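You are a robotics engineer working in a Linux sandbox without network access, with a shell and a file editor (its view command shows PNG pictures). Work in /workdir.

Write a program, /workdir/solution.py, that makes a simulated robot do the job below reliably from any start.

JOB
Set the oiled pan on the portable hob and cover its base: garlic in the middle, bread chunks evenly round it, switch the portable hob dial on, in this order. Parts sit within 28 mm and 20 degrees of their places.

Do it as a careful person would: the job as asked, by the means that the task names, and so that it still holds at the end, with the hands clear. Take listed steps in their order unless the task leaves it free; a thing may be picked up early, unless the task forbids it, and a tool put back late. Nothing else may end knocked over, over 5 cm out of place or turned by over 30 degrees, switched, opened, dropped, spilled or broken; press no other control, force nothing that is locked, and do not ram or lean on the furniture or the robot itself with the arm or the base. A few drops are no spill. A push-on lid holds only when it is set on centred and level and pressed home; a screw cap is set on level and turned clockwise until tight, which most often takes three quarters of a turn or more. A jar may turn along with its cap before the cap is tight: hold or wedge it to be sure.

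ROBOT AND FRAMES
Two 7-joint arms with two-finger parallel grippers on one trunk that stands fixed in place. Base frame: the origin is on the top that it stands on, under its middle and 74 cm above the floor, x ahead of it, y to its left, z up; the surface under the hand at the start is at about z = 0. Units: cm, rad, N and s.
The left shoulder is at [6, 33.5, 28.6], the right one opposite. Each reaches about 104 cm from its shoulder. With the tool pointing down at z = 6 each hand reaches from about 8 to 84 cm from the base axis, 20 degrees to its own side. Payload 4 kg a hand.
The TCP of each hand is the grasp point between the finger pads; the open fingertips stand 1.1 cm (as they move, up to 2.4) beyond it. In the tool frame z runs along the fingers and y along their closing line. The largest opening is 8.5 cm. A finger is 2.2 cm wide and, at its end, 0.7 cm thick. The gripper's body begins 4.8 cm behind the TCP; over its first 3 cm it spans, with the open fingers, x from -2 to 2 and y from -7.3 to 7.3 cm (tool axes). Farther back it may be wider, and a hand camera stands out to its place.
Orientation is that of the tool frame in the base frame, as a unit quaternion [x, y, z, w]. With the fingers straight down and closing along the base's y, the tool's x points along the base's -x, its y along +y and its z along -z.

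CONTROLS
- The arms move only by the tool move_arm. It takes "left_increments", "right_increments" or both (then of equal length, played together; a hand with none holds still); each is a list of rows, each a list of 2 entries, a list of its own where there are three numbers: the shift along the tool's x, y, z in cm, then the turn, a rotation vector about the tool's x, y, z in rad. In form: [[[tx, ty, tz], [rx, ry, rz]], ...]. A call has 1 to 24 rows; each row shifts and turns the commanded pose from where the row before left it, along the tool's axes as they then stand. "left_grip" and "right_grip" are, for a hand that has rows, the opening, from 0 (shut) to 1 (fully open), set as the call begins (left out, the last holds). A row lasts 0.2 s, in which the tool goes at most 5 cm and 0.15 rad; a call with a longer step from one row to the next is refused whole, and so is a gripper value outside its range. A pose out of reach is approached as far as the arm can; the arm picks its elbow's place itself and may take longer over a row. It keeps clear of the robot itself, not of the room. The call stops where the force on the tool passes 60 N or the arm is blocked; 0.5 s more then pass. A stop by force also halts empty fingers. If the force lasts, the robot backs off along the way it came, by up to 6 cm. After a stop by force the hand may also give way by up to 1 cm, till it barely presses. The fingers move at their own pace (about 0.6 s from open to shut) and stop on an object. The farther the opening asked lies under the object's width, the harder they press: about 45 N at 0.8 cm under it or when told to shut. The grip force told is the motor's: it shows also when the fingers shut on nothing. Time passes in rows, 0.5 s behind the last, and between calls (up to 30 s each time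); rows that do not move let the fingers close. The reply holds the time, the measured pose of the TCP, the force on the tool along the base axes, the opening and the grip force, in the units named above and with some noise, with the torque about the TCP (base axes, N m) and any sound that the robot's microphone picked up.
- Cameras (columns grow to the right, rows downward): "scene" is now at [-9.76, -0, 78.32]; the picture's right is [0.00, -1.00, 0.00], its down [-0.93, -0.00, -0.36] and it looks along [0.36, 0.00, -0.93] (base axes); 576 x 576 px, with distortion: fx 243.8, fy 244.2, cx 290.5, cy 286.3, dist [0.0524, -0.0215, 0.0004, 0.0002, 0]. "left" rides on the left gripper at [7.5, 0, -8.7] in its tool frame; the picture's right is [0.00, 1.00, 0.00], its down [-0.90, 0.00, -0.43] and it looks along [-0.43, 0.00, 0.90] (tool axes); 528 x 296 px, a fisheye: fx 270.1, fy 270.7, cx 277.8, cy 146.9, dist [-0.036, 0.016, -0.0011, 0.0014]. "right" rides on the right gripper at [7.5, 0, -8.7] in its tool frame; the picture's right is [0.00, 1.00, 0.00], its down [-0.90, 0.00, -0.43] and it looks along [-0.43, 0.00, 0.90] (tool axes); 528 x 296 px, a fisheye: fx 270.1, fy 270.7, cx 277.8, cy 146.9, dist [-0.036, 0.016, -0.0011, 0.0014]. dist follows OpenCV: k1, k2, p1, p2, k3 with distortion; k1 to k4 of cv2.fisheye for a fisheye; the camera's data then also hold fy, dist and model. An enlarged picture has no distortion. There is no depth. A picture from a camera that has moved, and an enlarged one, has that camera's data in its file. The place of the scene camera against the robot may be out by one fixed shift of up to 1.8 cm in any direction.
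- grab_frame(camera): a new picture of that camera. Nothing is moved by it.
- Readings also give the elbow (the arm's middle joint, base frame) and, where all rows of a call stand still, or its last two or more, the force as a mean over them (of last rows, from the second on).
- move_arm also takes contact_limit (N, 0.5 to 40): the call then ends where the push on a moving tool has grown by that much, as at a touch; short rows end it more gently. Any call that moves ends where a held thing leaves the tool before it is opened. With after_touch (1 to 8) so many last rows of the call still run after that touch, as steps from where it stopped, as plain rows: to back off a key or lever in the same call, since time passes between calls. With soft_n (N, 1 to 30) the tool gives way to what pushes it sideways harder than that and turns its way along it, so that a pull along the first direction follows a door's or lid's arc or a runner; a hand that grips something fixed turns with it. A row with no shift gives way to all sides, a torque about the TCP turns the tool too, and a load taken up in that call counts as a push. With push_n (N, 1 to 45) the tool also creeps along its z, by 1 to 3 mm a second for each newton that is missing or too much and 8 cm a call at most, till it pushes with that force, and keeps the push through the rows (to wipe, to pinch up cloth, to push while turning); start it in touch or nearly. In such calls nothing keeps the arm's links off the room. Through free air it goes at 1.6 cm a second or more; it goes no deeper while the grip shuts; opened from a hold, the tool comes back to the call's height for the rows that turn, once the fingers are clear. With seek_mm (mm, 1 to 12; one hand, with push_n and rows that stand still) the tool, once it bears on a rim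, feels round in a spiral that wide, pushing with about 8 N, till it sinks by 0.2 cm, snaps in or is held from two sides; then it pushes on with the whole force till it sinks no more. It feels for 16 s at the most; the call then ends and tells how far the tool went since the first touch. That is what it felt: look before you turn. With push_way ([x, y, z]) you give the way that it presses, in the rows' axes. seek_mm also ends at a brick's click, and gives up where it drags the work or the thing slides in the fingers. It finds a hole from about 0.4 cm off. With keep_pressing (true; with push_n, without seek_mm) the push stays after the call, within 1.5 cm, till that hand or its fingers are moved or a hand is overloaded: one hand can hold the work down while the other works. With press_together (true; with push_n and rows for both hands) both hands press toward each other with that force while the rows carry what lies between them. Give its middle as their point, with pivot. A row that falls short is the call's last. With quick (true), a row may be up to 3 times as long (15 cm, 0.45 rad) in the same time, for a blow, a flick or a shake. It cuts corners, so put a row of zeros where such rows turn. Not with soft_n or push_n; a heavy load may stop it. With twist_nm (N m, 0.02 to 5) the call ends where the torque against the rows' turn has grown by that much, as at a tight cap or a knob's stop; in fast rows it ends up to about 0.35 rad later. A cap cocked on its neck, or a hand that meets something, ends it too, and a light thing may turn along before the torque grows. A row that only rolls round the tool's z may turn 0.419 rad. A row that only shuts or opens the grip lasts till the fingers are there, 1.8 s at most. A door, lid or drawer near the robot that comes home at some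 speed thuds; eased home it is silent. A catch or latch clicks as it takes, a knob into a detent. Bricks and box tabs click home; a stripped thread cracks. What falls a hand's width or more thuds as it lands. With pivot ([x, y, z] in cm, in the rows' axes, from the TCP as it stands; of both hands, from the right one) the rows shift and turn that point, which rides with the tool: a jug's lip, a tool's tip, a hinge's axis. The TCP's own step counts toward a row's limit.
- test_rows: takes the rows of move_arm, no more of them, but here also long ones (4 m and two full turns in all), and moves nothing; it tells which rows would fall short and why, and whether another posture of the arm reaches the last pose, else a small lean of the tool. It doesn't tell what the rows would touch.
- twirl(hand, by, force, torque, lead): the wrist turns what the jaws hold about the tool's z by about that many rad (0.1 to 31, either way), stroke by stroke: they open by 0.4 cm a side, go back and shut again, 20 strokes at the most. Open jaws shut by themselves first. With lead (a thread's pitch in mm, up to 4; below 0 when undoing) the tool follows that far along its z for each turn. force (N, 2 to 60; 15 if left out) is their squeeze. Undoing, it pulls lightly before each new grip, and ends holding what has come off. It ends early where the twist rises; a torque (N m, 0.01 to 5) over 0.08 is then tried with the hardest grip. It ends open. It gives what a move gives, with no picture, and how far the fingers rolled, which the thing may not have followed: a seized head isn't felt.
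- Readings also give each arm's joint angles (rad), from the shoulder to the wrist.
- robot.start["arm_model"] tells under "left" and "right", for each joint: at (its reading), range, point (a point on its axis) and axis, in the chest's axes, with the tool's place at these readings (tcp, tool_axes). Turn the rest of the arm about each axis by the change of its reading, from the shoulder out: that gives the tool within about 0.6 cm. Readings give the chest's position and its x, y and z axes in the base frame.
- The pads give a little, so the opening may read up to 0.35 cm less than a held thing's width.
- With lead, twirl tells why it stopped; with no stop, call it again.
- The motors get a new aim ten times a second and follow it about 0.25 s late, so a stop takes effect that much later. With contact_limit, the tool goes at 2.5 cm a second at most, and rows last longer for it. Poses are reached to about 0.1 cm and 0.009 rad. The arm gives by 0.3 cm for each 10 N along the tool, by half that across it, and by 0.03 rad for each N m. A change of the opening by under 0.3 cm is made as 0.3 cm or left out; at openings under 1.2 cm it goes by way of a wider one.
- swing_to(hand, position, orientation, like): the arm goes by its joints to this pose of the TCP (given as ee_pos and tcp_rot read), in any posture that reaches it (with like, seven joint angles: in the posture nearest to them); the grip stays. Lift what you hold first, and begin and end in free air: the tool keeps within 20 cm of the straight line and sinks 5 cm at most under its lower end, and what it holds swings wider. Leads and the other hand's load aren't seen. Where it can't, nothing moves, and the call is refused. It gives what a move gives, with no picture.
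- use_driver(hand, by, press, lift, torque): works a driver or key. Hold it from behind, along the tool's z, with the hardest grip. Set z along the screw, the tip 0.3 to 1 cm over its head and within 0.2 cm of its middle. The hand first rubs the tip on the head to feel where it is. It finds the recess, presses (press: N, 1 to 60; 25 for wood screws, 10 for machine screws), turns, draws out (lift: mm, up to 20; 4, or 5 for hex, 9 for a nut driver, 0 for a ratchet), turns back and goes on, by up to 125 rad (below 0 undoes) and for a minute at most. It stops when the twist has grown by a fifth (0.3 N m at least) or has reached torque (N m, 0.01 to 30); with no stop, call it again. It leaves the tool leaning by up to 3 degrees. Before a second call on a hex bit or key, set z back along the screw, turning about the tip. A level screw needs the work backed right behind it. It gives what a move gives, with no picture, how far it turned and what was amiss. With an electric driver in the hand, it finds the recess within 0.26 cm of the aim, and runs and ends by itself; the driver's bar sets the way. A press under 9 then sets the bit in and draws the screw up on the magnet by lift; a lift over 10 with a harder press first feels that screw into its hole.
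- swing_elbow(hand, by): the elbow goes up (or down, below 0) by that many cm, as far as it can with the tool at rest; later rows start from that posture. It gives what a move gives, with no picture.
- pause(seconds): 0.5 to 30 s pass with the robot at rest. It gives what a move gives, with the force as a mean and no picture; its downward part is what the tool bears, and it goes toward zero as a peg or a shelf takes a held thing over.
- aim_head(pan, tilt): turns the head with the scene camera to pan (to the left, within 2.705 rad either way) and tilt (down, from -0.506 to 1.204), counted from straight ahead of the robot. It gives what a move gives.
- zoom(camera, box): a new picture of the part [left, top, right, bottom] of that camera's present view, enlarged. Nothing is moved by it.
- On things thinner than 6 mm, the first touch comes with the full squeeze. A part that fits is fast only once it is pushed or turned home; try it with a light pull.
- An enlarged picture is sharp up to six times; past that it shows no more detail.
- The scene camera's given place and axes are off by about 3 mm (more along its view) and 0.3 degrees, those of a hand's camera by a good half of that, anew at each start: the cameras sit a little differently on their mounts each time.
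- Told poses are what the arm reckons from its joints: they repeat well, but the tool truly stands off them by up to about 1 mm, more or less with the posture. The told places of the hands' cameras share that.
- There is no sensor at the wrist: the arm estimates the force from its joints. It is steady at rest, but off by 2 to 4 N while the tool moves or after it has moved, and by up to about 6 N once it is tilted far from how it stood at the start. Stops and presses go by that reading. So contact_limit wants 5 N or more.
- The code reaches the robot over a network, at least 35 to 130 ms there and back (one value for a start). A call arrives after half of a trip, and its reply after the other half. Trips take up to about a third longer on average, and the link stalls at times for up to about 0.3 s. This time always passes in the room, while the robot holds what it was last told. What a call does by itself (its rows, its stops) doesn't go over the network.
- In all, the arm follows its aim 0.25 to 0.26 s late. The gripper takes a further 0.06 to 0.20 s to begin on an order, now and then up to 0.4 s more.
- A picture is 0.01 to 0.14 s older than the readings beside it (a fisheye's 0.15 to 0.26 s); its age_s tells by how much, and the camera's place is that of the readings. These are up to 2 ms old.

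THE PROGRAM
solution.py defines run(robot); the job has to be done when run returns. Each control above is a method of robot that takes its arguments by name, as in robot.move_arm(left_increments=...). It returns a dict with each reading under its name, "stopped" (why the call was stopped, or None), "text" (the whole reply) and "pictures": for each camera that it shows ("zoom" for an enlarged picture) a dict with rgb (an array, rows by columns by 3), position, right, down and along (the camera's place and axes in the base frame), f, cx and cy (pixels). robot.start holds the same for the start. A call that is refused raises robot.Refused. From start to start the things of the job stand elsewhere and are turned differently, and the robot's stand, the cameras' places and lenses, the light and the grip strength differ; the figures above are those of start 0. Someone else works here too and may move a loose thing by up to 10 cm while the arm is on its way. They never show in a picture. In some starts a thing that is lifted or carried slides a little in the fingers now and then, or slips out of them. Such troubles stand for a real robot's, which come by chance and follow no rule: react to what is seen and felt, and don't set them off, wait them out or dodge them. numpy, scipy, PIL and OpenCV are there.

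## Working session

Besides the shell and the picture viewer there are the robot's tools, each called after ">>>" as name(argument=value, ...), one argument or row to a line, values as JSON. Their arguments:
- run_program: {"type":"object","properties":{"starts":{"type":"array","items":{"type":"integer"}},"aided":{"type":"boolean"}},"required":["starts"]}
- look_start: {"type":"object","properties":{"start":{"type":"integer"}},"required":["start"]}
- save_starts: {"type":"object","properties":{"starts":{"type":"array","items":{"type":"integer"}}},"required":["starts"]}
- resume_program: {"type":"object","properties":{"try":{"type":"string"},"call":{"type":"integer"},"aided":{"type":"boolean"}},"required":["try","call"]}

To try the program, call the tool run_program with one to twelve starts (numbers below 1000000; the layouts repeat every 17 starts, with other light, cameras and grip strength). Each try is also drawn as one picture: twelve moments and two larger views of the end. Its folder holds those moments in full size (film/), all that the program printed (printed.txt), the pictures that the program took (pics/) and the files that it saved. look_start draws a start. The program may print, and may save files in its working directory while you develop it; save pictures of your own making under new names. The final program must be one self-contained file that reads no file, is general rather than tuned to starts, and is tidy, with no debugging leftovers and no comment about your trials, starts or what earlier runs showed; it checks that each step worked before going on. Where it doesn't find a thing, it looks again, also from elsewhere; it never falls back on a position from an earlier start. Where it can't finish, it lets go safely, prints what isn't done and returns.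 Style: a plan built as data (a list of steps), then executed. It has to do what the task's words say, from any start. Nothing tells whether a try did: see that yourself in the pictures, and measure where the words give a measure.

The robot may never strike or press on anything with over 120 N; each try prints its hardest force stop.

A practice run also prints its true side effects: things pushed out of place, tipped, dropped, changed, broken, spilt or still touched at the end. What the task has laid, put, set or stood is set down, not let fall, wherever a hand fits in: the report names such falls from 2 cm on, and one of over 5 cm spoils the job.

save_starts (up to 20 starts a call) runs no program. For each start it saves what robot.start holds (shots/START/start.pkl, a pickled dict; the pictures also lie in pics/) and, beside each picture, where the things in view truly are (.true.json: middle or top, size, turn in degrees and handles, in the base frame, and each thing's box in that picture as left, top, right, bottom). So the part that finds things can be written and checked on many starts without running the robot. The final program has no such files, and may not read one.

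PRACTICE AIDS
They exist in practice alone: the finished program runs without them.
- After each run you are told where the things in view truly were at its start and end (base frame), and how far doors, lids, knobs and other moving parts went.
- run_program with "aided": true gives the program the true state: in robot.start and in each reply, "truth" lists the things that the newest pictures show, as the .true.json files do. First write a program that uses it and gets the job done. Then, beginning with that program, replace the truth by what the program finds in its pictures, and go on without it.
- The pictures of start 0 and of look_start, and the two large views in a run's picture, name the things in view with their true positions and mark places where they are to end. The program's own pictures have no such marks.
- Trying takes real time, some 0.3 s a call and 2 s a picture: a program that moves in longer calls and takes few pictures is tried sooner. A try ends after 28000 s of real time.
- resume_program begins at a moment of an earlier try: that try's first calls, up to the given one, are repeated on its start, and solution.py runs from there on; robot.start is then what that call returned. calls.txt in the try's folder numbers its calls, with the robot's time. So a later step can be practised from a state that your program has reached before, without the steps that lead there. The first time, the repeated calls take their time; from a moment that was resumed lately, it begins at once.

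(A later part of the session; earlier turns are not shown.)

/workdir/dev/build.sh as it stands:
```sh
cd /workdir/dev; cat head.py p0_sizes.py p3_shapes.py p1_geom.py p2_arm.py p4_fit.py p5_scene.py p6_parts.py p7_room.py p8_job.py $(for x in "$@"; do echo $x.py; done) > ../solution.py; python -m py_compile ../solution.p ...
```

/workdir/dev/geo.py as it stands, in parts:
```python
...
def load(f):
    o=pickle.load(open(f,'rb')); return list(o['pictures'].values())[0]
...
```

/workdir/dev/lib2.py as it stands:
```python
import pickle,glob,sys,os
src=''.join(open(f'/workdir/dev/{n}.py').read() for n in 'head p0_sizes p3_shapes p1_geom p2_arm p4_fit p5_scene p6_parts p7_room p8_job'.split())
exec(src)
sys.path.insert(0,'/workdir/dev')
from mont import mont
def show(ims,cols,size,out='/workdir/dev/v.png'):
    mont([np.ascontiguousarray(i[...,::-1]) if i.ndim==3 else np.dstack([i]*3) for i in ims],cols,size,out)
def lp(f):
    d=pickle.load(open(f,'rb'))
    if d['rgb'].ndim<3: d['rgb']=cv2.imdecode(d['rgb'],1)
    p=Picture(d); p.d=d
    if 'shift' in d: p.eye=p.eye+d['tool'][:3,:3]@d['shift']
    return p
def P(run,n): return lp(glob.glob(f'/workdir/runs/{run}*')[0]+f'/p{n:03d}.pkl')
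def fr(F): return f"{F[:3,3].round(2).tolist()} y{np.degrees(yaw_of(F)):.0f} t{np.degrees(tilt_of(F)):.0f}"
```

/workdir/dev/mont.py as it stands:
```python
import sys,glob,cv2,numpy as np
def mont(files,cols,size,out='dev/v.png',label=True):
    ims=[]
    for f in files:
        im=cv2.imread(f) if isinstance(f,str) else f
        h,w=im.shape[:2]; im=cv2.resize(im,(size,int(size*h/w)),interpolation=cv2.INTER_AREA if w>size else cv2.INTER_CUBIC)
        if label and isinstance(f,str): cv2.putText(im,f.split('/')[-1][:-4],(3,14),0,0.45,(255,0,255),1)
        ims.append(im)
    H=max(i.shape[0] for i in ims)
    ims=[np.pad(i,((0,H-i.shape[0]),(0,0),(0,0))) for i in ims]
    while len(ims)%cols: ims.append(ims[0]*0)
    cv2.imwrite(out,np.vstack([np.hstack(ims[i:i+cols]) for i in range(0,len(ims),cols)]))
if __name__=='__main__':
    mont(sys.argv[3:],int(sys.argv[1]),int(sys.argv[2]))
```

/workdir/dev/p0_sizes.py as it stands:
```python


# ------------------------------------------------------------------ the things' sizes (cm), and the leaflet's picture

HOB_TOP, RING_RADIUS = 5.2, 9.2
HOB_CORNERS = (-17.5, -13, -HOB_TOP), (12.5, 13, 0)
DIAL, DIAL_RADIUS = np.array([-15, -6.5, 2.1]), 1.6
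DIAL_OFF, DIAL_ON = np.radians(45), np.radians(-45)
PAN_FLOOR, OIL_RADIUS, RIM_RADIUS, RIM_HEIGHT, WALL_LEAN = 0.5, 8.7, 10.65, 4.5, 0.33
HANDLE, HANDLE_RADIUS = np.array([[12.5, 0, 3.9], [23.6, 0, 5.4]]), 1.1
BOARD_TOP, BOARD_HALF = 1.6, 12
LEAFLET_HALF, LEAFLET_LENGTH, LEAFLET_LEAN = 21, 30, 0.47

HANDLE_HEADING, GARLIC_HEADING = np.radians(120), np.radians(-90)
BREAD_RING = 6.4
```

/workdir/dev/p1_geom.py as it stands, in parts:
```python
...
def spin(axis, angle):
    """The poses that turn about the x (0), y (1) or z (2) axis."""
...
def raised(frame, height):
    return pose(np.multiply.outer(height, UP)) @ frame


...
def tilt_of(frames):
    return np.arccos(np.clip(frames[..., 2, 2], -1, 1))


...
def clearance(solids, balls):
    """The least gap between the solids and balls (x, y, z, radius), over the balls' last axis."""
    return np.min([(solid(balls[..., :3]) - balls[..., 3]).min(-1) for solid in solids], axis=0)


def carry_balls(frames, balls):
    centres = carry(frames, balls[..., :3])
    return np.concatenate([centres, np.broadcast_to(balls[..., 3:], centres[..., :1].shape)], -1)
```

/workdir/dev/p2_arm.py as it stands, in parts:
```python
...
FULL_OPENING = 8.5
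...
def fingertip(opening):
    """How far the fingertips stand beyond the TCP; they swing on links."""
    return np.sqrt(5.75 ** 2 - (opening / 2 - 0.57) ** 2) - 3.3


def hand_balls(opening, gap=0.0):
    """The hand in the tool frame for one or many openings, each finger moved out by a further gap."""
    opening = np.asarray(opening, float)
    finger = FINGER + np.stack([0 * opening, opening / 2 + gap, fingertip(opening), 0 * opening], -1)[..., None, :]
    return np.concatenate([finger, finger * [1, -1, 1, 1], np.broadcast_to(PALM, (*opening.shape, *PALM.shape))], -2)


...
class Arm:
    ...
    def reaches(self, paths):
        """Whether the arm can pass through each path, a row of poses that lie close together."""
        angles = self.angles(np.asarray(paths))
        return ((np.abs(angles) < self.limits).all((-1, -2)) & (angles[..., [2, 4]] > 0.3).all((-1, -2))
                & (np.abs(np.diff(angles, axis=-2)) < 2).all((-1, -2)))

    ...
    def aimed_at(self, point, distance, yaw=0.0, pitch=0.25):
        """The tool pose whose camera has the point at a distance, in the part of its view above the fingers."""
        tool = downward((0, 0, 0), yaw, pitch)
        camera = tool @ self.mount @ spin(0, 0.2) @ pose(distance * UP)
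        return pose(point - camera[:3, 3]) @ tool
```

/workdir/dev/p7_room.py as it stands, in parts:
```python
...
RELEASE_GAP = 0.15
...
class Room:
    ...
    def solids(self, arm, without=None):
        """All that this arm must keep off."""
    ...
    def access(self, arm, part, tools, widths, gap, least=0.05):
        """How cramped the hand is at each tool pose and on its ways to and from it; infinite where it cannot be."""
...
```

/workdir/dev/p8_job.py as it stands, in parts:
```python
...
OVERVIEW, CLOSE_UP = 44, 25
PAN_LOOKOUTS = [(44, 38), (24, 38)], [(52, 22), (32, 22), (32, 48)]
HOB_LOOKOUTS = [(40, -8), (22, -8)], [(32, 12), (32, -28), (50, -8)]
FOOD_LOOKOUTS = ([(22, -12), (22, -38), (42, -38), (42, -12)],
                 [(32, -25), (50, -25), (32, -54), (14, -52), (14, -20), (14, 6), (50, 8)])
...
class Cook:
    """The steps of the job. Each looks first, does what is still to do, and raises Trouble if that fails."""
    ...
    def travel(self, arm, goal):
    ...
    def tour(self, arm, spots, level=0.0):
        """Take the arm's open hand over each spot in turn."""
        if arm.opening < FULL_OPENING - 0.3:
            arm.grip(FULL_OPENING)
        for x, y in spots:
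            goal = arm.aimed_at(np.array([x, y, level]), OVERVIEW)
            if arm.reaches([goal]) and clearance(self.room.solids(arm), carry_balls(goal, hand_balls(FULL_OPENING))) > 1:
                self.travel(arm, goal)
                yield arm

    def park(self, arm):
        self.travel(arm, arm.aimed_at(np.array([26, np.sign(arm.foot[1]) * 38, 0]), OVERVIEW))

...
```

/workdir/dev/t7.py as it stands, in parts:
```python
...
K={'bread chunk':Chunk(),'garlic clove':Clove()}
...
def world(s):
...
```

View /workdir/dev/v.png

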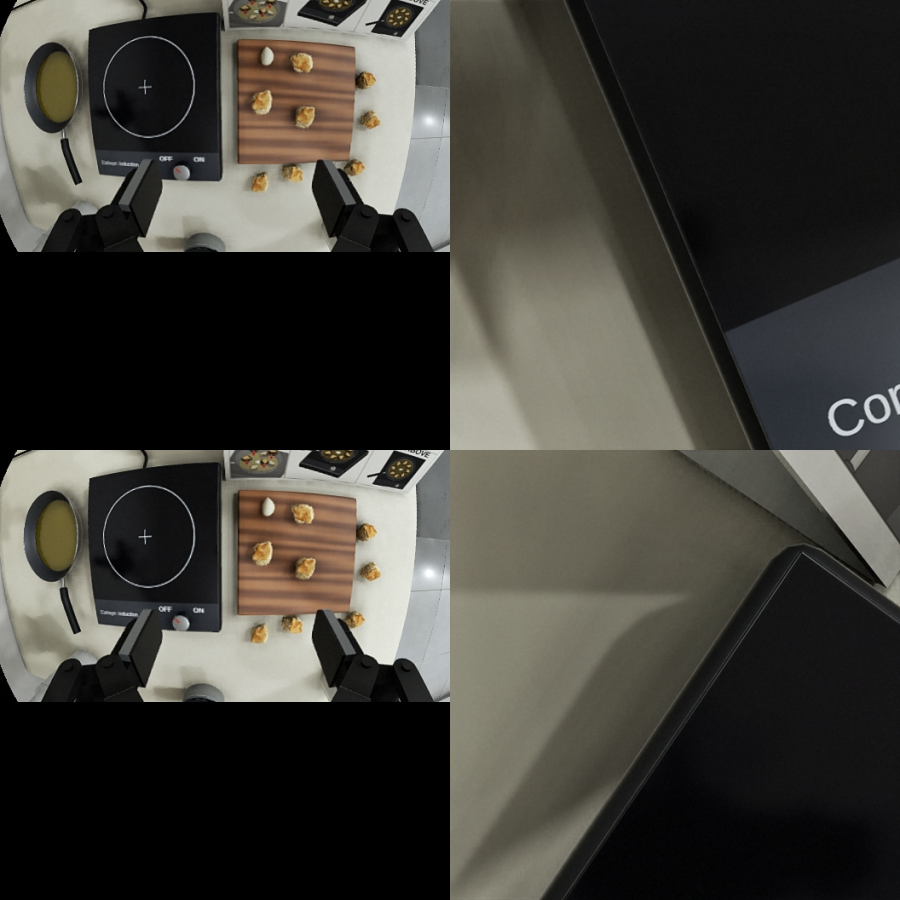

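```bash
cd /workdir; cat dev/t7.py; python - <<'EOF'
exec(open('/workdir/dev/lib2.py').read())
class R: start=pickle.load(open('shots/1/start.pkl','rb'))
c=Cook(R)
for arm,L in ((c.right,HOB_LOOKOUTS+FOOD_LOOKOUTS),(c.left,PAN_LOOKOUTS)):
  for sp in L:
    for x,y in sp:
        o=[]
        for pitch in (0.25,0,-0.25):
            g=arm.aimed_at(np.array([x,y,0.]),OVERVIEW,0,pitch)
            o.append((bool(arm.reaches([g])),round(float(clearance(c.room.solids(arm)[:4],carry_balls(g,hand_balls(8.5)))),1),g[:3,3].round(0).tolist()))
        print(arm.side,x,y,o)
EOF
```

```text
exec(open('dev/lib.py').read())
for n in ('p0_sizes','p3_shapes','p2_arm','p4_fit','p5_scene','p6_parts','p7_room'): exec(open(f'dev/{n}.py').read())
import time,types
K={'bread chunk':Chunk(),'garlic clove':Clove()}
TL={(it['s'],it['i']):it['O'] for it in pickle.load(open('dev/state3.pkl','rb'))[2] if it['O'][2,2]<.99}
def world(s):
    rb=types.SimpleNamespace(start=pickle.load(open(f'shots/{s}/start.pkl','rb'))); L,R=Arm(rb,'left'),Arm(rb,'right')
    for a,y in ((L,40),(R,-38)):
        g=a.aimed_at(np.array([28,y,0.]),44); a.reply=dict(a.reply); a.reply[a.side+'_ee_pos']=g[:3,3]; a.reply[a.side+'_tcp_rot']=Rotation.from_matrix(g[:3,:3]).as_quat(); a.reply[a.side+'_elbow']=a.shoulder+[-5,0,42]
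    room=Room([L,R]); T={t['name']:t for t in truth(s)}; room.hob=pose(hob_of(s)+5.2*UP)
    P=T['oiled pan']; hd=np.radians(P['yaw']-90); room.pan=upright((P['centre']-6.4*heading(hd))*[1,1,0],hd)
    B=T['bread board']; room.board=upright(np.add(B['centre'],[0,0,.8]),np.radians(B['yaw'])); F=T['leaflet']; fy=np.radians(F['yaw']+90)
    room.leaflet=upright((F['centre']-9.65*heading(fy))*[1,1,0],fy)@spin(1,LEAFLET_LEAN)
    for i,t in enumerate(truth(s)):
        if t['name'] in K: room.parts.append(Part(K[t['name']],TL.get((s,i),tpose(t)@spin(0,np.radians(t['tilt'])))))
    return room,L,R
def info(m):
    p=m.part.frame@m.grip; q=m.goal@m.grip
    return f'c{m.cost:.1f} w{m.width:.1f} g{m.gap} slant {np.degrees(np.pi-tilt_of(p)):.0f}/{np.degrees(np.pi-tilt_of(q)):.0f}'
if __name__=='__main__':
  for s in map(int,sys.argv[1:]):
    room,L,R=world(s); goal=room.hob@spin(2,HANDLE_HEADING); t0=time.time(); out=[]
    try: g,_,path=room.pan_move(L,goal); out.append(f'pan side {np.degrees(np.arctan2(g[1,3],g[0,3])):.0f} n{len(path)}')
    except Trouble as e: out.append(str(e))
    room.pan=goal; done=[]
    for kind,pl in [(K['garlic clove'],upright((0,0,0),GARLIC_HEADING))]+[(K['bread chunk'],upright(BREAD_RING*heading(a),a)) for a in np.radians([0,90,180,270,45,135,225,315])]:
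        goal=raised(room.hob@pl,PAN_FLOOR+kind.stand)
        for k in range(4):
            cand=[p for p in room.parts if p.kind is kind and p not in done]; best=None
            for p in cand: best=room.move_to(R,p,goal,best.cost if best else 6) or best
            if best: best.part.frame,f=goal,info(best); done.append(best.part); out.append(f if best.cost>2.6 else f'{best.cost:.1f}'); break
            m=room.move_aside(R,cand[0],goal)
            if m is None: out.append(f'STUCK {cand[0].frame[:3,3].round()}'); room.parts.remove(cand[0]); break
            out.append(f'ASIDE({cand[0].frame[:2,3].round()} tilt {np.degrees(tilt_of(cand[0].frame)):.0f}->{np.degrees(tilt_of(m.goal)):.0f} at {m.goal[:3,3].round()} {info(m)})')
            m.part.frame=m.goal if tilt_of(m.goal)>.7 else upright(m.goal[:3,3]*[1,1,0]+(room.levels_at(m.goal[:3,3])[0]+kind.stand)*UP,yaw_of(m.goal))
    print(s,f'{time.time()-t0:.0f}s',' | '.join(out))
right 40 -8 [(True, 16.6, [35.0, -8.0, 34.0]), (True, 30.9, [43.0, -8.0, 34.0]), (True, 30.9, [51.0, -8.0, 32.0])]
right 22 -8 [(True, 0.5, [17.0, -8.0, 34.0]), (True, 13.6, [25.0, -8.0, 34.0]), (True, 24.1, [33.0, -8.0, 32.0])]
right 32 12 [(True, 11.0, [27.0, 12.0, 34.0]), (True, 24.4, [35.0, 12.0, 34.0]), (False, 30.9, [43.0, 12.0, 32.0])]
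right 32 -28 [(True, 9.2, [27.0, -28.0, 34.0]), (True, 19.0, [35.0, -28.0, 34.0]), (True, 28.7, [43.0, -28.0, 32.0])]
right 50 -8 [(True, 26.3, [45.0, -8.0, 34.0]), (True, 32.9, [53.0, -8.0, 34.0]), (False, 30.9, [61.0, -8.0, 32.0])]
right 22 -12 [(True, 3.4, [17.0, -12.0, 34.0]), (True, 15.3, [25.0, -12.0, 34.0]), (True, 24.2, [33.0, -12.0, 32.0])]
right 22 -38 [(True, 3.2, [17.0, -38.0, 34.0]), (True, 11.0, [25.0, -38.0, 34.0]), (True, 19.4, [33.0, -38.0, 32.0])]
right 42 -38 [(True, 17.4, [37.0, -38.0, 34.0]), (True, 28.1, [45.0, -38.0, 34.0]), (True, 30.9, [53.0, -38.0, 32.0])]
right 42 -12 [(True, 19.8, [37.0, -12.0, 34.0]), (True, 32.9, [45.0, -12.0, 34.0]), (True, 30.9, [53.0, -12.0, 32.0])]
right 32 -25 [(True, 10.2, [27.0, -25.0, 34.0]), (True, 19.6, [35.0, -25.0, 34.0]), (True, 29.2, [43.0, -25.0, 32.0])]
right 50 -25 [(True, 25.4, [45.0, -25.0, 34.0]), (True, 32.9, [53.0, -25.0, 34.0]), (False, 30.9, [61.0, -25.0, 32.0])]
right 32 -54 [(True, 16.9, [27.0, -54.0, 34.0]), (True, 25.0, [35.0, -54.0, 34.0]), (True, 30.9, [43.0, -54.0, 32.0])]
right 14 -52 [(True, 5.8, [9.0, -52.0, 34.0]), (True, 9.4, [17.0, -52.0, 34.0]), (True, 16.2, [25.0, -52.0, 32.0])]
right 14 -20 [(True, 0.7, [9.0, -20.0, 34.0]), (True, 5.9, [17.0, -20.0, 34.0]), (True, 13.8, [25.0, -20.0, 32.0])]
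right 14 6 [(True, -5.4, [9.0, 6.0, 34.0]), (True, 5.5, [17.0, 6.0, 34.0]), (True, 15.9, [25.0, 6.0, 32.0])]
right 50 8 [(True, 26.3, [45.0, 8.0, 34.0]), (True, 32.9, [53.0, 8.0, 34.0]), (False, 30.9, [61.0, 8.0, 32.0])]
left 44 38 [(True, 19.3, [39.0, 38.0, 34.0]), (True, 30.1, [47.0, 38.0, 34.0]), (True, 30.9, [56.0, 38.0, 32.0])]
left 24 38 [(True, 5.3, [19.0, 38.0, 34.0]), (True, 12.5, [27.0, 38.0, 34.0]), (True, 21.3, [36.0, 38.0, 32.0])]
left 52 22 [(True, 28.1, [47.0, 22.0, 34.0]), (True, 33.0, [55.0, 22.0, 34.0]), (False, 30.9, [64.0, 22.0, 32.0])]
left 32 22 [(True, 11.7, [27.0, 22.0, 34.0]), (True, 20.7, [35.0, 22.0, 34.0]), (True, 30.1, [44.0, 22.0, 32.0])]
left 32 48 [(True, 13.9, [27.0, 48.0, 34.0]), (True, 22.4, [35.0, 48.0, 34.0]), (True, 30.9, [44.0, 48.0, 32.0])]
```

```bash
cd /workdir; python - <<'EOF'
import re
s=open('dev/p8_job.py').read()
old=s[s.index("        for x, y in spots:\n            goal = arm.aimed_at"):s.index("    def park(")]
new='''        for x, y in spots:
            goals = np.array([arm.aimed_at(np.array([x, y, level]), OVERVIEW, 0, pitch) for pitch in (0.25, 0.1, -0.05, 0.45)])
            usable = arm.reaches(goals[:, None]) & (clearance(self.room.solids(arm), carry_balls(goals, hand_balls(FULL_OPENING))) > 4)
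            if usable.any():
                self.travel(arm, goals[usable.argmax()])
                yield arm

'''
s=s.replace(old,new); open('dev/p8_job.py','w').write(s)
EOF
sh dev/build.sh log
```

```text
1468 ../solution.py
```

>>> run_program(
  starts=[1],
  aided=true,
)

```text
start 1: the program ran to its end; ended at 554 s after 248 calls; force stops 1, the hardest at 72 N; side effects: none; picture: runs/014_start1/film.png
truly, at the start (base frame, cm): oiled pan middle [34.7, 34.1, 3.3], turned -70.0 degrees; garlic clove middle [44.0, -13.5, 2.5], turned -6.0 degrees; bread chunk middle [33.0, -20.5, 3.1], turned -23.0 degrees; bread chunk middle [19.0, -12.6, 1.5], turned 0.0 degrees; bread chunk middle [35.6, -12.4, 3.1], turned -6.0 degrees; bread chunk middle [21.5, -34.0, 1.5], turned -66.0 degrees; bread chunk middle [32.2, -36.7, 1.5], turned 136.0 degrees; bread chunk middle [21.0, -19.4, 1.5], turned -107.0 degrees; bread chunk middle [43.1, -19.8, 3.1], turned 91.0 degrees; bread chunk middle [40.5, -34.7, 1.5], turned -66.0 degrees; portable hob dial middle [23.8, 1.9, 6.3], turned to 0.0 degrees (shut 0.0, open 90.0); leaflet middle [59.6, -26.4, 13.3], turned -88.0 degrees; bread board middle [35.3, -20.0, 0.8], turned -90.0 degrees
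truly, at the end (base frame, cm): oiled pan middle [37.8, -0.5, 8.5], turned -159.0 degrees; garlic clove middle [39.6, -6.1, 6.6], turned -104.0 degrees; bread chunk middle [26.2, -43.7, 1.2], turned -108.0 degrees; bread chunk middle [19.0, -12.6, 1.5], turned 0.0 degrees; bread chunk middle [35.6, -12.4, 3.1], turned -6.0 degrees; bread chunk middle [21.5, -34.0, 1.5], turned -66.0 degrees; bread chunk middle [32.2, -36.7, 1.5], turned 136.0 degrees; bread chunk middle [21.0, -19.4, 1.5], turned -107.0 degrees; bread chunk middle [43.1, -19.8, 3.1], turned 91.0 degrees; bread chunk middle [42.3, -34.1, 1.5], turned -40.0 degrees; portable hob dial middle [23.8, 1.9, 6.3], turned to 0.0 degrees (shut 0.0, open 90.0); bread board middle [35.3, -20.0, 0.8], turned -90.0 degrees
truly, parts that move: portable hob dial turns from 0 (shut) to 90 (open) degrees: 0 at the start, 0 to 0 on the way, 0 at the end
d chunk in place 1: a bread chunk has been moved
[369] swing_elbow [0.38, -0.21, 0.46, 1.96, 0.08, 1.12, 0.06]
[372] survey (41s) shift [0.05 0.01 0.01] hob [39.0, 8.8, 5.2] y0 t0 board [35.35, -19.85, 1.6] y0 t0 leaflet [50.04, -26.25, 0.0] y2 t27 call 185
    g[39.8, -5.9, 6.8]y80 t30 | b[43.0, -19.8, 3.2]y88 | b[21.5, -33.9, 1.6]y-71 | b[32.1, -36.7, 1.6]y135 | b[21.1, -19.3, 1.6]y-101 | b[42.3, -34.0, 1.6]y-39 | b[26.1, -44.1, 1.6]y32 t125 | b[45.8, -6.4, 3.1]y-110 t29 | b[40.4, -10.4, 3.2]y80
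[410] examine [43.03, -19.79, 3.23] y89 t0 q0.93 TRUE [43.1, -19.8, 3.1] y91.0 t0 
[420] glance False [43.03, -19.79, 3.23] y89 t0 q0.26 p71 TRUE [43.1, -19.8, 3.1] y91.0 t0 
lay a bread chunk in place 1: a bread chunk has been moved
[430] swing_elbow [0.4, -0.16, -0.51, 1.88, 0.0, 1.34, -0.91]
[439] survey (24s) shift [0.05 0.01 0.01] hob [39.0, 8.8, 5.2] y0 t0 board [35.35, -19.85, 1.6] y0 t0 leaflet [50.04, -26.25, 0.0] y2 t27 call 210
    g[48.6, -17.0, 0.8]y-80 | b[21.0, -19.3, 1.5]y-111 | b[21.5, -33.9, 1.6]y-61 | b[43.1, -19.8, 3.2]y92 | b[42.3, -34.0, 1.6]y-42 | b[32.2, -36.7, 1.5]y135 | b[26.3, -43.5, 2.0]y-125 t137 | b[42.1, -11.0, 3.3]y-110 t16 | b[45.9, -5.3, 3.3]y-102 t10
[475] examine [43.01, -19.79, 3.19] y88 t0 q0.93 TRUE [43.1, -19.8, 3.1] y91.0 t0 
[485] glance False [43.01, -19.79, 3.19] y88 t0 q0.34 p82 TRUE [43.1, -19.8, 3.1] y91.0 t0 
lay a bread chunk in place 1: a bread chunk has been moved
[495] swing_elbow [0.32, -0.17, -0.57, 1.88, -0.01, 1.34, -0.89]
[504] survey (19s) shift [0.05 0.01 0.01] hob [39.0, 8.8, 5.2] y0 t0 board [35.35, -19.85, 1.6] y0 t0 leaflet [50.04, -26.25, 0.0] y2 t27 call 235
    g[2.8, -62.7, 0.9]y30 t143 | b[21.1, -19.3, 1.6]y-112 | b[21.5, -33.9, 1.6]y-64 | b[43.1, -19.8, 3.2]y90 | b[42.3, -34.0, 1.6]y-38 | b[32.2, -36.7, 1.5]y135 | b[26.3, -44.1, 1.0]y63 t123 | b[42.4, -11.4, 3.6]y123 t11 | b[36.4, -6.2, 4.2]y-85 t13
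[535] examine [43.03, -19.82, 3.18] y90 t0 q0.93 TRUE [43.1, -19.8, 3.1] y91.0 t0 
[546] swing_elbow [0.09, 0.47, -0.34, 1.94, 0.22, 0.76, 1.01]
[546] glance False [43.03, -19.82, 3.18] y90 t0 q0.28 p93 TRUE [43.1, -19.8, 3.1] y91.0 t0 
lay a bread chunk in place 1: a bread chunk has been moved
Not done: lay a bread chunk in place 1; lay a bread chunk in place 2; lay a bread chunk in place 3; lay a bread chunk in place 4; lay a bread chunk in place 5; lay a bread chunk in place 6; lay a bread chunk in place 7; lay a bread chunk in place 8; check the pan's base; switch the hob on; draw the hands back
```

```bash
cd /workdir; head -c 7000 runs/014_start1/printed.txt
```

```text
[11] swing_to [-0.3, -0.33, -0.01, 1.96, -0.07, 1.28, 0.3]
[19] swing_to [-0.28, -0.33, 0.01, 1.96, -0.07, 1.27, 0.3]
[24] swing_elbow [0.17, 0.1, -0.76, 1.72, 0.28, 1.21, -1.01]
[26] swing_elbow [0.22, -0.08, -0.8, 1.8, 0.03, 1.34, -1.02]
[31] swing_elbow [1.07, 0.4, -0.46, 1.74, 0.44, 1.18, -2.19]
[31] look_at_dial [23.73, 2.07, 7.3] y44 t0 shift [0. 0. 0.] TRUE [23.8, 1.9, 6.3] yNone tNone 
[40] swing_elbow [0.6, 0.37, -0.25, 1.75, -0.17, 1.1, 1.92]
[40] look_at_dial [23.82, 2.01, 7.3] y44 t0 shift [0. 0. 0.] TRUE [23.8, 1.9, 6.3] yNone tNone 
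[53] swing_elbow [0.52, -0.24, 0.57, 1.97, 0.13, 1.13, 0.01]
[56] survey (20s) shift [0.05 0.01 0.01] hob [39.0, 8.8, 5.2] y0 t0 board [35.35, -19.8, 1.6] y0 t0 leaflet [50.04, -26.25, 0.0] y2 t27 call 30
    g[44.1, -13.5, 2.4]y-6 | b[43.1, -19.7, 3.1]y91 | b[21.1, -19.3, 1.6]y-107 | b[33.1, -20.4, 3.2]y-17 | b[35.6, -12.2, 3.2]y-5 | b[21.5, -33.9, 1.6]y-65 | b[40.6, -34.6, 1.6]y-64 | b[32.2, -36.7, 1.6]y133 | b[19.0, -12.4, 1.5]y-1
[91] measure_pan [41.12, 36.53, 0.0] y-160 t0 TRUE [34.7, 34.1, 3.3] y-70.0 t0 
[118] lower_pan [38.93, 8.8, 5.2] y120 t0 
[135] measure_pan [39.08, 9.28, 5.2] y118 t0 TRUE [36.0, 14.7, 8.5] y-152.0 t0 
[143] examine [44.06, -13.45, 2.55] y-6 t0 q1.24 TRUE [44.0, -13.5, 2.5] y-6.0 t0 
[149] swing_elbow [0.64, 0.51, 0.23, 1.84, -0.16, 0.8, -1.99]
[149] glance True [44.05, -13.43, 2.55] y-5 t0 q1.29 p22 TRUE [44.0, -13.5, 2.5] y-6.0 t0 
[156] STOP move_arm stopped in row 4 (right hand): the held thing left the tool; the commanded pose is now the measured one
lay a garlic clove in place 0: the right arm ended 1.8 cm and 0.00 rad short (stopped in row 4 (right hand): the held thing left the tool; the commanded pose is now the measured one)
[173] swing_elbow [0.67, -0.26, 0.67, 1.97, 0.18, 1.13, -0.05]
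[198] swing_elbow [0.78, 0.02, 0.54, 1.78, 0.05, 1.1, -0.25]
[204] swing_elbow [-0.03, -0.25, 0.76, 1.95, -0.0, 1.2, 0.8]
[209] swing_elbow [-1.09, -0.34, 0.49, 2.03, -0.09, 1.41, 1.57]
[216] swing_elbow [0.39, -0.29, -0.23, 1.99, -0.1, 1.48, -0.6]
[220] swing_elbow [0.79, 0.31, -0.59, 1.45, 0.12, 1.44, -1.38]
[223] survey (60s) shift [0.05 0.01 0.01] hob [39.0, 8.8, 5.2] y0 t0 board [35.35, -19.85, 1.6] y0 t0 leaflet [50.04, -26.25, 0.0] y2 t27 call 113
    g[44.2, -13.4, 2.5]y-6 | b[43.1, -19.8, 3.2]y93 | b[35.6, -12.3, 3.2]y-3 | b[33.1, -20.4, 3.2]y-21 | b[32.2, -36.7, 1.6]y133 | b[19.0, -12.4, 1.6]y2 | b[40.6, -34.6, 1.6]y-68 | b[21.2, -19.3, 1.5]y-119 | b[21.6, -33.9, 1.6]y-68
[258] examine [44.14, -13.39, 2.48] y-5 t0 q1.27 TRUE [44.1, -13.5, 2.5] y-5.0 t0 
[263] glance True [44.14, -13.35, 2.48] y-5 t0 q1.28 p47 TRUE [44.1, -13.5, 2.5] y-5.0 t0 
[271] pick cost 1.5 w3.35 gap 0.7 slant 0 -> open 3.48 F 15.8 goal [39.08, 9.28, 6.55] y-92 t0 call 125 
[284] swing_elbow [0.74, 0.72, -0.28, 1.42, 0.22, 1.03, 2.04]
[284] in hand [0.15, -0.09, -0.02] turn 8 q0.86 F15.6 p48 [38.83, 9.22, 11.5] y-88 t7 TRUE [38.8, 9.2, 11.5] y-92.0 t0
[291] glance True [38.87, 9.29, 6.74] y-98 t0 q1.29 p49 TRUE [39.0, 9.2, 6.6] y-98.0 t0 
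[300] examine [33.03, -20.33, 3.02] y-22 t0 q0.95 TRUE [33.0, -20.5, 3.1] y-23.0 t0 
[310] swing_elbow [0.71, 0.29, 0.35, 2.25, -0.17, 0.63, -0.62]
[310] glance True [32.94, -20.36, 3.02] y-25 t0 q0.98 p52 TRUE [33.0, -20.5, 3.1] y-23.0 t0 
[316] STOP move_arm stopped in row 3 (right hand): the held thing left the tool; the commanded pose is now the measured one
[321] pick cost 1.6 w3.67 gap 0.7 slant 0 -> open 3.16 F 5.6 goal [45.48, 9.06, 7.2] y-2 t0 call 150 
[326] in hand [0.13, 0.26, -0.9] turn 17 q0.84 F5.2 p53 [45.58, 8.75, 13.06] y11 t10 TRUE [45.6, 8.8, 12.0] y3.0 t2
lay a bread chunk in place 1: the bread chunk has shifted too far in the fingers
[328] STOP move_arm stopped in row 8 (right hand): the force on the tool passed its limit at 72 N (the readings are from after the stop); the commanded pose is now the measured one
let go: the right arm ended 26.0 cm and 2.75 rad short (stopped in row 8 (right hand): the force on the tool passed its limit at 72 N (the readings are from after the stop); the commanded pose is now the measured one)
[339] swing_elbow [0.22, 0.18, 0.76, 2.33, -0.74, 0.7, -1.33]
[339] examine [40.56, -34.56, 1.57] y-65 t0 q0.94 TRUE [40.5, -34.7, 1.5] y-66.0 t0 
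[346] swing_elbow [0.14, 0.4, 0.25, 2.13, -0.16, 0.64, -0.93]
[346] glance False [40.56, -34.56, 1.57] y-65 t0 q0.73 p56 TRUE [42.3, -34.1, 1.5] y-40.0 t0 
lay a bread chunk in place 1: a bread chunk has been moved
[369] swing_elbow [0.38, -0.21, 0.46, 1.96, 0.08, 1.12, 0.06]
[372] survey (41s) shift [0.05 0.01 0.01] hob [39.0, 8.8, 5.2] y0 t0 board [35.35, -19.85, 1.6] y0 t0 leaflet [50.04, -26.25, 0.0] y2 t27 call 185
    g[39.8, -5.9, 6.8]y80 t30 | b[43.0, -19.8, 3.2]y88 | b[21.5, -33.9, 1.6]y-71 | b[32.1, -36.7, 1.6]y135 | b[21.1, -19.3, 1.6]y-101 | b[42.3, -34.0, 1.6]y-39 | b[26.1, -44.1, 1.6]y32 t125 | b[45.8, -6.4, 3.1]y-110 t29 | b[40.4, -10.4, 3.2]y80
[410] examine [43.03, -19.79, 3.23] y89 t0 q0.93 TRUE [43.1, -19.8, 3.1] y91.0 t0 
[420] glance False [43.03, -19.79, 3.23] y89 t0 q0.26 p71 TRUE [43.1, -19.8, 3.1] y91.0 t0 
lay a bread chunk in place 1: a bread chunk has been moved
[430] swing_elbow [0.4, -0.16, -0.51, 1.88, 0.0, 1.34, -0.91]
[439] survey (24s) shift [0.05 0.01 0.01] hob [39.0, 8.8, 5.2] y0 t0 board [35.35, -19.85, 1.6] y0 t0 leaflet [50.04, -26.25, 0.0] y2 t27 call 210
    g[48.6, -17.0, 0.8]y-80 | b[21.0, -19.3, 1.5]y-111 | b[21.5, -33.9, 1.6]y-61 | b[43.1, -19.8, 3.2]y92 | b[42.3, -34.0, 1.6]y-42 | b[32.2, -36.7, 1.5]y135 | b[26.3, -43.5, 2.0]y-125 t137 | b[42.1, -11.0, 3.3]y-110 t16 | b[45.9, -5.3, 3.3]y-102 t10
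[475] examine [43.01, -19.79, 3.19] y88 t0 q0.93 TRUE [43.1, -19.8, 3.1] y91.0 t0 
[485] glance False [43.01, -19.79, 3.19] y88 t0 q0.34 p82 TRUE [43.1, -19.8, 3.1] y91.0 t0 
lay a bread chunk in place 1: a bread chunk has been moved
[495] swing_elbow [0.32, -0.17, -0.57, 1.88, -0.01, 1.34, -0.89]
[504] survey (19s) shift [0.05 0.01 0.01] hob [39.0, 8.8, 5.2] y0 t0 board [35.35, -19.85, 1.6] y0 t0 leaflet [50.04, -26.25, 0.0] y2 t27 call 235
    g[2.8, -62.7, 0.9]y30 t143 | b[21.1, -19.3, 1.6]y-112 | b[21.5, -33.9, 1.6]y-64 | b[43.1, -19.8, 3.2]y90 | b[42.3, -34.0, 1.6]y-38 | b[32.2, -36.7, 1.5]y135 | b[26.3, -44.1, 1.0]y63 t123 | b[42.4, -11.4, 3.6]y123 t11 | b[36.4, -6.2, 4.2]y-85 t13
[535] examine [43.03, -19.82, 3.18] y90 t0 q0.93 TRUE [43.1, -19.8, 3.1] y91.0 t0 
[546] swing_elbow [0.09, 0.47, -0.34, 1.94, 0.22, 0.76, 1.01]
[546] glance False [43.03, -19.82, 3.18] y90 t0 q0.28 p93 TRUE [43.1, -19.8, 3.1] y91.0 t0 
lay a bread chunk in place 1: a bread chunk has been moved
Not done: lay a bread chunk in place 1; lay a bread chunk in place 2; lay a bread chunk in place 3; lay a bread chunk in place 4; lay a bread chunk in place 5; lay a bread chunk in place 6; lay a bread chunk in place 7; lay a bread chunk in place 8; check the pan's base; switch the hob on; draw the hands back
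```

View /workdir/runs/014_start1/film.png

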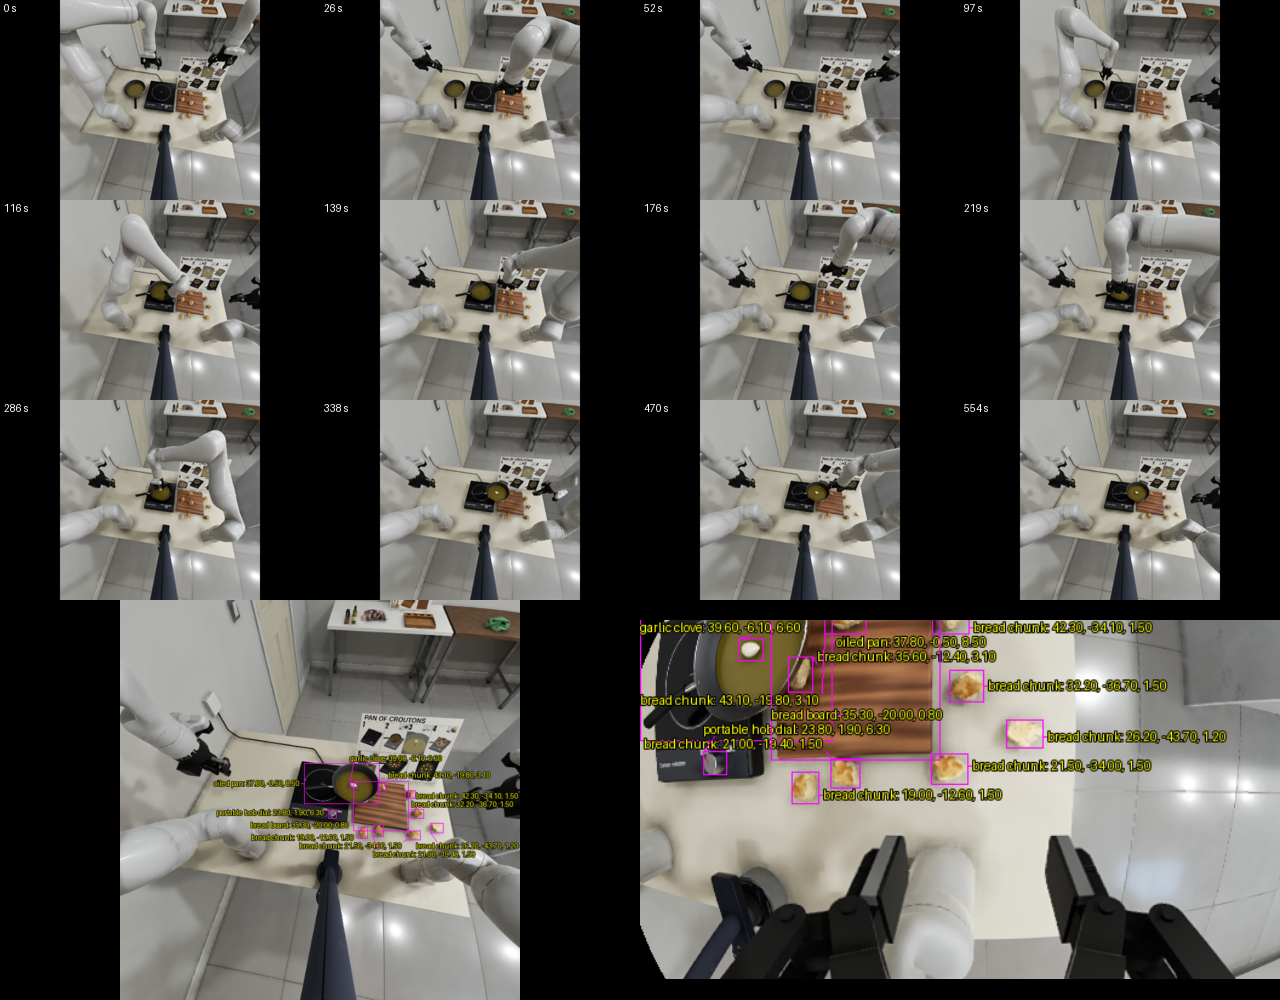

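```bash
cd /workdir; sed -n 68,82p runs/014_start1/calls.txt | cut -c1-220; rm -f dev/v.png; python - <<'EOF'
exec(open('/workdir/dev/lib2.py').read())
show([P('014',n).rgb for n in (2,22,48,49,52,53,56,71)],4,300)
EOF
```

```text
68 154.1 s move_arm
69 155.0 s move_arm
70 156.1 s move_arm
71 157.5 s move_arm
72 158.8 s move_arm
73 160.8 s move_arm
74 162.3 s move_arm
75 166.2 s move_arm
76 166.3 s grab_frame
77 166.4 s zoom
78 169.7 s move_arm
79 169.8 s grab_frame
80 169.8 s zoom
81 172.0 s move_arm
82 173.2 s swing_elbow
```

View /workdir/dev/v.png

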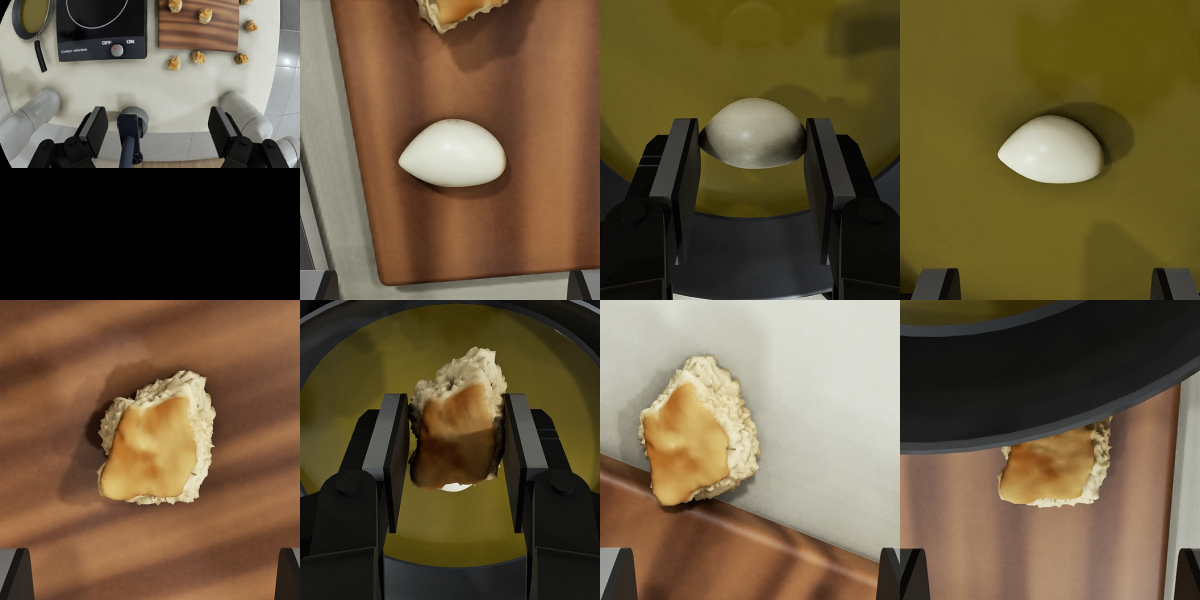

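```bash
cd /workdir; cat > dev/t8.py <<'EOF'
import sys; a=sys.argv; sys.argv=a[:1]; __name__='x'
exec(open('dev/t7.py').read())
room,L,R=world(1); room.pan=room.hob@spin(2,HANDLE_HEADING)
k=K['garlic clove']; p=[q for q in room.parts if q.kind is k][0]
goal=raised(room.hob@spin(2,GARLIC_HEADING),PAN_FLOOR+k.stand)
print(len(k.grips),len(K['bread chunk'].grips),k.radius,k.stand)
sl=np.pi-tilt_of(k.grips); sel=np.where((sl<0.3))[0]
pk=room.access(R,p,p.frame@k.grips[sel],k.widths[sel],0.7); pt=room.access(R,p,goal@k.grips[sel],k.widths[sel],RELEASE_GAP)
tot=k.costs[sel]+pk+pt+2.4*sl[sel]**2
for i in np.argsort(tot)[:14]:
    g=k.grips[sel[i]]; print(round(tot[i],2),round(k.costs[sel[i]],2),round(pk[i],2),round(pt[i],2),round(k.widths[sel[i]],2),g[:3,1].round(2),(g@[0,0,fingertip(k.widths[sel[i]]),1]).round(2))
k=K['bread chunk']; sl=np.pi-tilt_of(k.grips); sel=np.where((sl<0.3))[0]; seen=set()
for i in sel[np.argsort(k.costs[sel])]:
    key=tuple(k.grips[i][:3,1].round(2))
    if key not in seen: seen.add(key); print(round(k.costs[i],2),round(k.widths[i],2),key,(k.grips[i]@[0,0,fingertip(k.widths[i]),1]).round(2))
EOF
python dev/t8.py
```

```text
34560 42048 1.7662955585065596 0.85
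1.36 1.32 0.0 0.04 3.35 [ 1. -0.  0.] [ 0.02  0.28 -0.39  1.  ]
1.36 1.32 0.0 0.04 3.35 [-1.  0.  0.] [ 0.03  0.28 -0.39  1.  ]
1.63 1.59 0.0 0.04 3.35 [-1.  0.  0.] [ 0.03  0.73 -0.39  1.  ]
1.63 1.59 0.0 0.04 3.35 [-1.  0.  0.] [ 0.03 -0.17 -0.39  1.  ]
1.63 1.59 0.0 0.04 3.35 [ 1. -0.  0.] [ 0.03  0.73 -0.39  1.  ]
1.63 1.59 0.0 0.04 3.35 [ 1. -0.  0.] [ 0.02 -0.17 -0.39  1.  ]
1.91 0.98 0.72 0.21 2.26 [-0. -1.  0.] [-0.1   0.01 -0.47  1.  ]
1.91 0.98 0.72 0.21 2.26 [0. 1. 0.] [-0.1   0.01 -0.47  1.  ]
1.91 1.86 0.0 0.05 3.36 [0.97 0.26 0.  ] [ 0.02  0.18 -0.39  1.  ]
1.91 1.86 0.0 0.05 3.36 [-0.97 -0.26  0.  ] [ 0.02  0.18 -0.39  1.  ]
2.09 2.04 0.0 0.05 3.34 [ 0.97 -0.26  0.  ] [ 0.01  0.36 -0.39  1.  ]
2.09 2.04 0.0 0.05 3.34 [-0.97  0.26  0.  ] [ 0.01  0.36 -0.39  1.  ]
2.18 2.13 0.0 0.05 3.36 [0.97 0.26 0.  ] [ 0.13 -0.25 -0.39  1.  ]
2.18 2.13 0.0 0.05 3.36 [0.97 0.26 0.  ] [-0.1   0.62 -0.39  1.  ]
0.46 4.32 (np.float64(0.68), np.float64(0.68), np.float64(-0.26)) [-0.46 -0.17 -1.75  1.  ]
0.46 4.32 (np.float64(-0.68), np.float64(-0.68), np.float64(0.26)) [-0.46 -0.17 -1.75  1.  ]
0.48 3.77 (np.float64(-0.25), np.float64(0.93), np.float64(-0.26)) [ 0.44 -0.19 -1.33  1.  ]
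0.48 3.77 (np.float64(0.25), np.float64(-0.93), np.float64(0.26)) [ 0.44 -0.19 -1.33  1.  ]
0.54 3.83 (np.float64(-0.0), np.float64(-0.97), np.float64(0.26)) [ 0.14 -0.37 -1.64  1.  ]
0.54 3.83 (np.float64(0.0), np.float64(0.97), np.float64(-0.26)) [ 0.14 -0.26 -1.25  1.  ]
0.56 4.23 (np.float64(-0.71), np.float64(-0.71), np.float64(0.0)) [-0.38  0.16 -1.77  1.  ]
0.56 4.23 (np.float64(0.71), np.float64(0.71), np.float64(0.0)) [-0.38  0.16 -1.77  1.  ]
0.58 4.26 (np.float64(-0.84), np.float64(-0.48), np.float64(0.26)) [-0.41 -0.09 -1.36  1.  ]
0.58 4.26 (np.float64(0.84), np.float64(0.48), np.float64(-0.26)) [-0.5  -0.14 -1.74  1.  ]
0.63 4.49 (np.float64(-0.84), np.float64(-0.48), np.float64(-0.26)) [ 0.14  0.11 -1.57  1.  ]
0.63 4.49 (np.float64(0.84), np.float64(0.48), np.float64(0.26)) [ 0.05  0.06 -1.18  1.  ]
0.74 4.83 (np.float64(-0.84), np.float64(0.48), np.float64(0.26)) [ 0.04  0.03 -1.74  1.  ]
0.74 4.83 (np.float64(0.84), np.float64(-0.48), np.float64(-0.26)) [ 0.13 -0.02 -1.35  1.  ]
0.79 4.35 (np.float64(-0.68), np.float64(-0.68), np.float64(-0.26)) [ 0.21  0.05 -1.64  1.  ]
0.79 4.35 (np.float64(0.68), np.float64(0.68), np.float64(0.26)) [ 0.14 -0.02 -1.25  1.  ]
0.84 4.24 (np.float64(0.5), np.float64(0.87), np.float64(0.0)) [-0.22 -0.02 -1.96  1.  ]
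0.84 4.24 (np.float64(-0.5), np.float64(-0.87), np.float64(0.0)) [-0.22 -0.02 -1.96  1.  ]
0.86 4.37 (np.float64(0.87), np.float64(0.5), np.float64(0.0)) [-0.35  0.31 -1.6   1.  ]
0.86 4.37 (np.float64(-0.87), np.float64(-0.5), np.float64(0.0)) [-0.19  0.03 -1.65  1.  ]
0.95 3.96 (np.float64(0.25), np.float64(0.93), np.float64(0.26)) [-0.69  0.19 -0.92  1.  ]
0.95 3.96 (np.float64(-0.25), np.float64(-0.93), np.float64(-0.26)) [-0.66  0.29 -1.31  1.  ]
0.99 3.82 (np.float64(-0.25), np.float64(-0.93), np.float64(0.26)) [-0.08 -0.32 -1.66  1.  ]
0.99 3.82 (np.float64(0.25), np.float64(0.93), np.float64(-0.26)) [-0.05 -0.22 -1.28  1.  ]
0.99 4.18 (np.float64(0.48), np.float64(0.84), np.float64(0.26)) [-0.07  0.1  -1.36  1.  ]
0.99 4.18 (np.float64(-0.48), np.float64(-0.84), np.float64(-0.26)) [-0.02  0.19 -1.74  1.  ]
1.04 4.12 (np.float64(0.48), np.float64(0.84), np.float64(-0.26)) [-0.31 -0.15 -1.38  1.  ]
1.04 4.12 (np.float64(-0.48), np.float64(-0.84), np.float64(0.26)) [-0.31 -0.15 -1.38  1.  ]
1.1 5.33 (np.float64(0.93), np.float64(-0.25), np.float64(0.26)) [ 0.32 -0.24 -1.61  1.  ]
1.1 5.33 (np.float64(-0.93), np.float64(0.25), np.float64(-0.26)) [ 0.32 -0.24 -1.61  1.  ]
1.14 3.67 (np.float64(-0.0), np.float64(-1.0), np.float64(0.0)) [-0.15 -0.06 -1.54  1.  ]
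1.14 3.67 (np.float64(0.0), np.float64(1.0), np.float64(0.0)) [-0.15 -0.06 -1.54  1.  ]
1.21 4.95 (np.float64(-0.97), np.float64(0.26), np.float64(0.0)) [-0.08 -0.52 -1.84  1.  ]
1.21 4.95 (np.float64(0.97), np.float64(-0.26), np.float64(0.0)) [-0.08 -0.52 -1.84  1.  ]
1.24 5.0 (np.float64(-0.87), np.float64(0.5), np.float64(0.0)) [ 0.14 -0.08 -2.39  1.  ]
1.24 5.0 (np.float64(0.87), np.float64(-0.5), np.float64(0.0)) [-0.13 -0.56 -2.    1.  ]
1.33 4.79 (np.float64(0.93), np.float64(-0.25), np.float64(-0.26)) [-0.31 -0.31 -2.23  1.  ]
1.33 4.79 (np.float64(-0.93), np.float64(0.25), np.float64(0.26)) [-0.31 -0.31 -2.23  1.  ]
1.4 4.01 (np.float64(-0.26), np.float64(-0.97), np.float64(0.0)) [ 0.11 -0.09 -1.86  1.  ]
1.4 4.01 (np.float64(0.26), np.float64(0.97), np.float64(0.0)) [-0.21 -0.   -1.9   1.  ]
1.4 5.23 (np.float64(-0.84), np.float64(0.48), np.float64(-0.26)) [ 0.2  -0.28 -1.27  1.  ]
1.4 5.23 (np.float64(0.84), np.float64(-0.48), np.float64(0.26)) [ 0.2  -0.28 -1.27  1.  ]
1.43 4.43 (np.float64(-0.97), np.float64(-0.26), np.float64(0.0)) [ 0.04 -0.85 -1.7   1.  ]
1.43 4.43 (np.float64(0.97), np.float64(0.26), np.float64(0.0)) [ 0.02 -0.75 -1.31  1.  ]
1.48 4.69 (np.float64(0.93), np.float64(0.25), np.float64(0.26)) [ 0.29 -0.4  -1.42  1.  ]
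1.48 4.69 (np.float64(-0.93), np.float64(-0.25), np.float64(-0.26)) [ 0.29 -0.4  -1.42  1.  ]
1.58 4.98 (np.float64(-0.68), np.float64(0.68), np.float64(0.26)) [ 0.38  0.35 -1.22  1.  ]
1.58 4.98 (np.float64(0.68), np.float64(-0.68), np.float64(-0.26)) [ 0.38  0.35 -1.22  1.  ]
1.6 5.1 (np.float64(0.97), np.float64(-0.0), np.float64(0.26)) [ 0.21 -0.24 -1.17  1.  ]
1.6 5.1 (np.float64(-0.97), np.float64(0.0), np.float64(-0.26)) [ 0.32 -0.24 -1.55  1.  ]
1.62 4.33 (np.float64(-0.93), np.float64(-0.25), np.float64(0.26)) [-0.11 -0.94 -1.63  1.  ]
1.62 4.33 (np.float64(0.93), np.float64(0.25), np.float64(-0.26)) [-0.11 -0.94 -1.63  1.  ]
1.63 4.69 (np.float64(1.0), np.float64(-0.0), np.float64(0.0)) [ 0.   -0.67 -1.6   1.  ]
1.63 4.69 (np.float64(-1.0), np.float64(0.0), np.float64(0.0)) [ 0.01 -0.45 -1.63  1.  ]
1.63 4.56 (np.float64(-0.97), np.float64(0.0), np.float64(0.26)) [-0.29 -0.63 -2.21  1.  ]
1.63 4.56 (np.float64(0.97), np.float64(-0.0), np.float64(-0.26)) [-0.18 -0.63 -1.82  1.  ]
1.78 4.84 (np.float64(0.48), np.float64(-0.84), np.float64(-0.26)) [ 0.35  0.35 -1.22  1.  ]
1.78 4.84 (np.float64(-0.48), np.float64(0.84), np.float64(0.26)) [ 0.35  0.35 -1.22  1.  ]
1.81 4.7 (np.float64(-0.71), np.float64(0.71), np.float64(0.0)) [ 0.05 -0.31 -2.31  1.  ]
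1.81 4.7 (np.float64(0.71), np.float64(-0.71), np.float64(0.0)) [ 0.28 -0.08 -2.27  1.  ]
```

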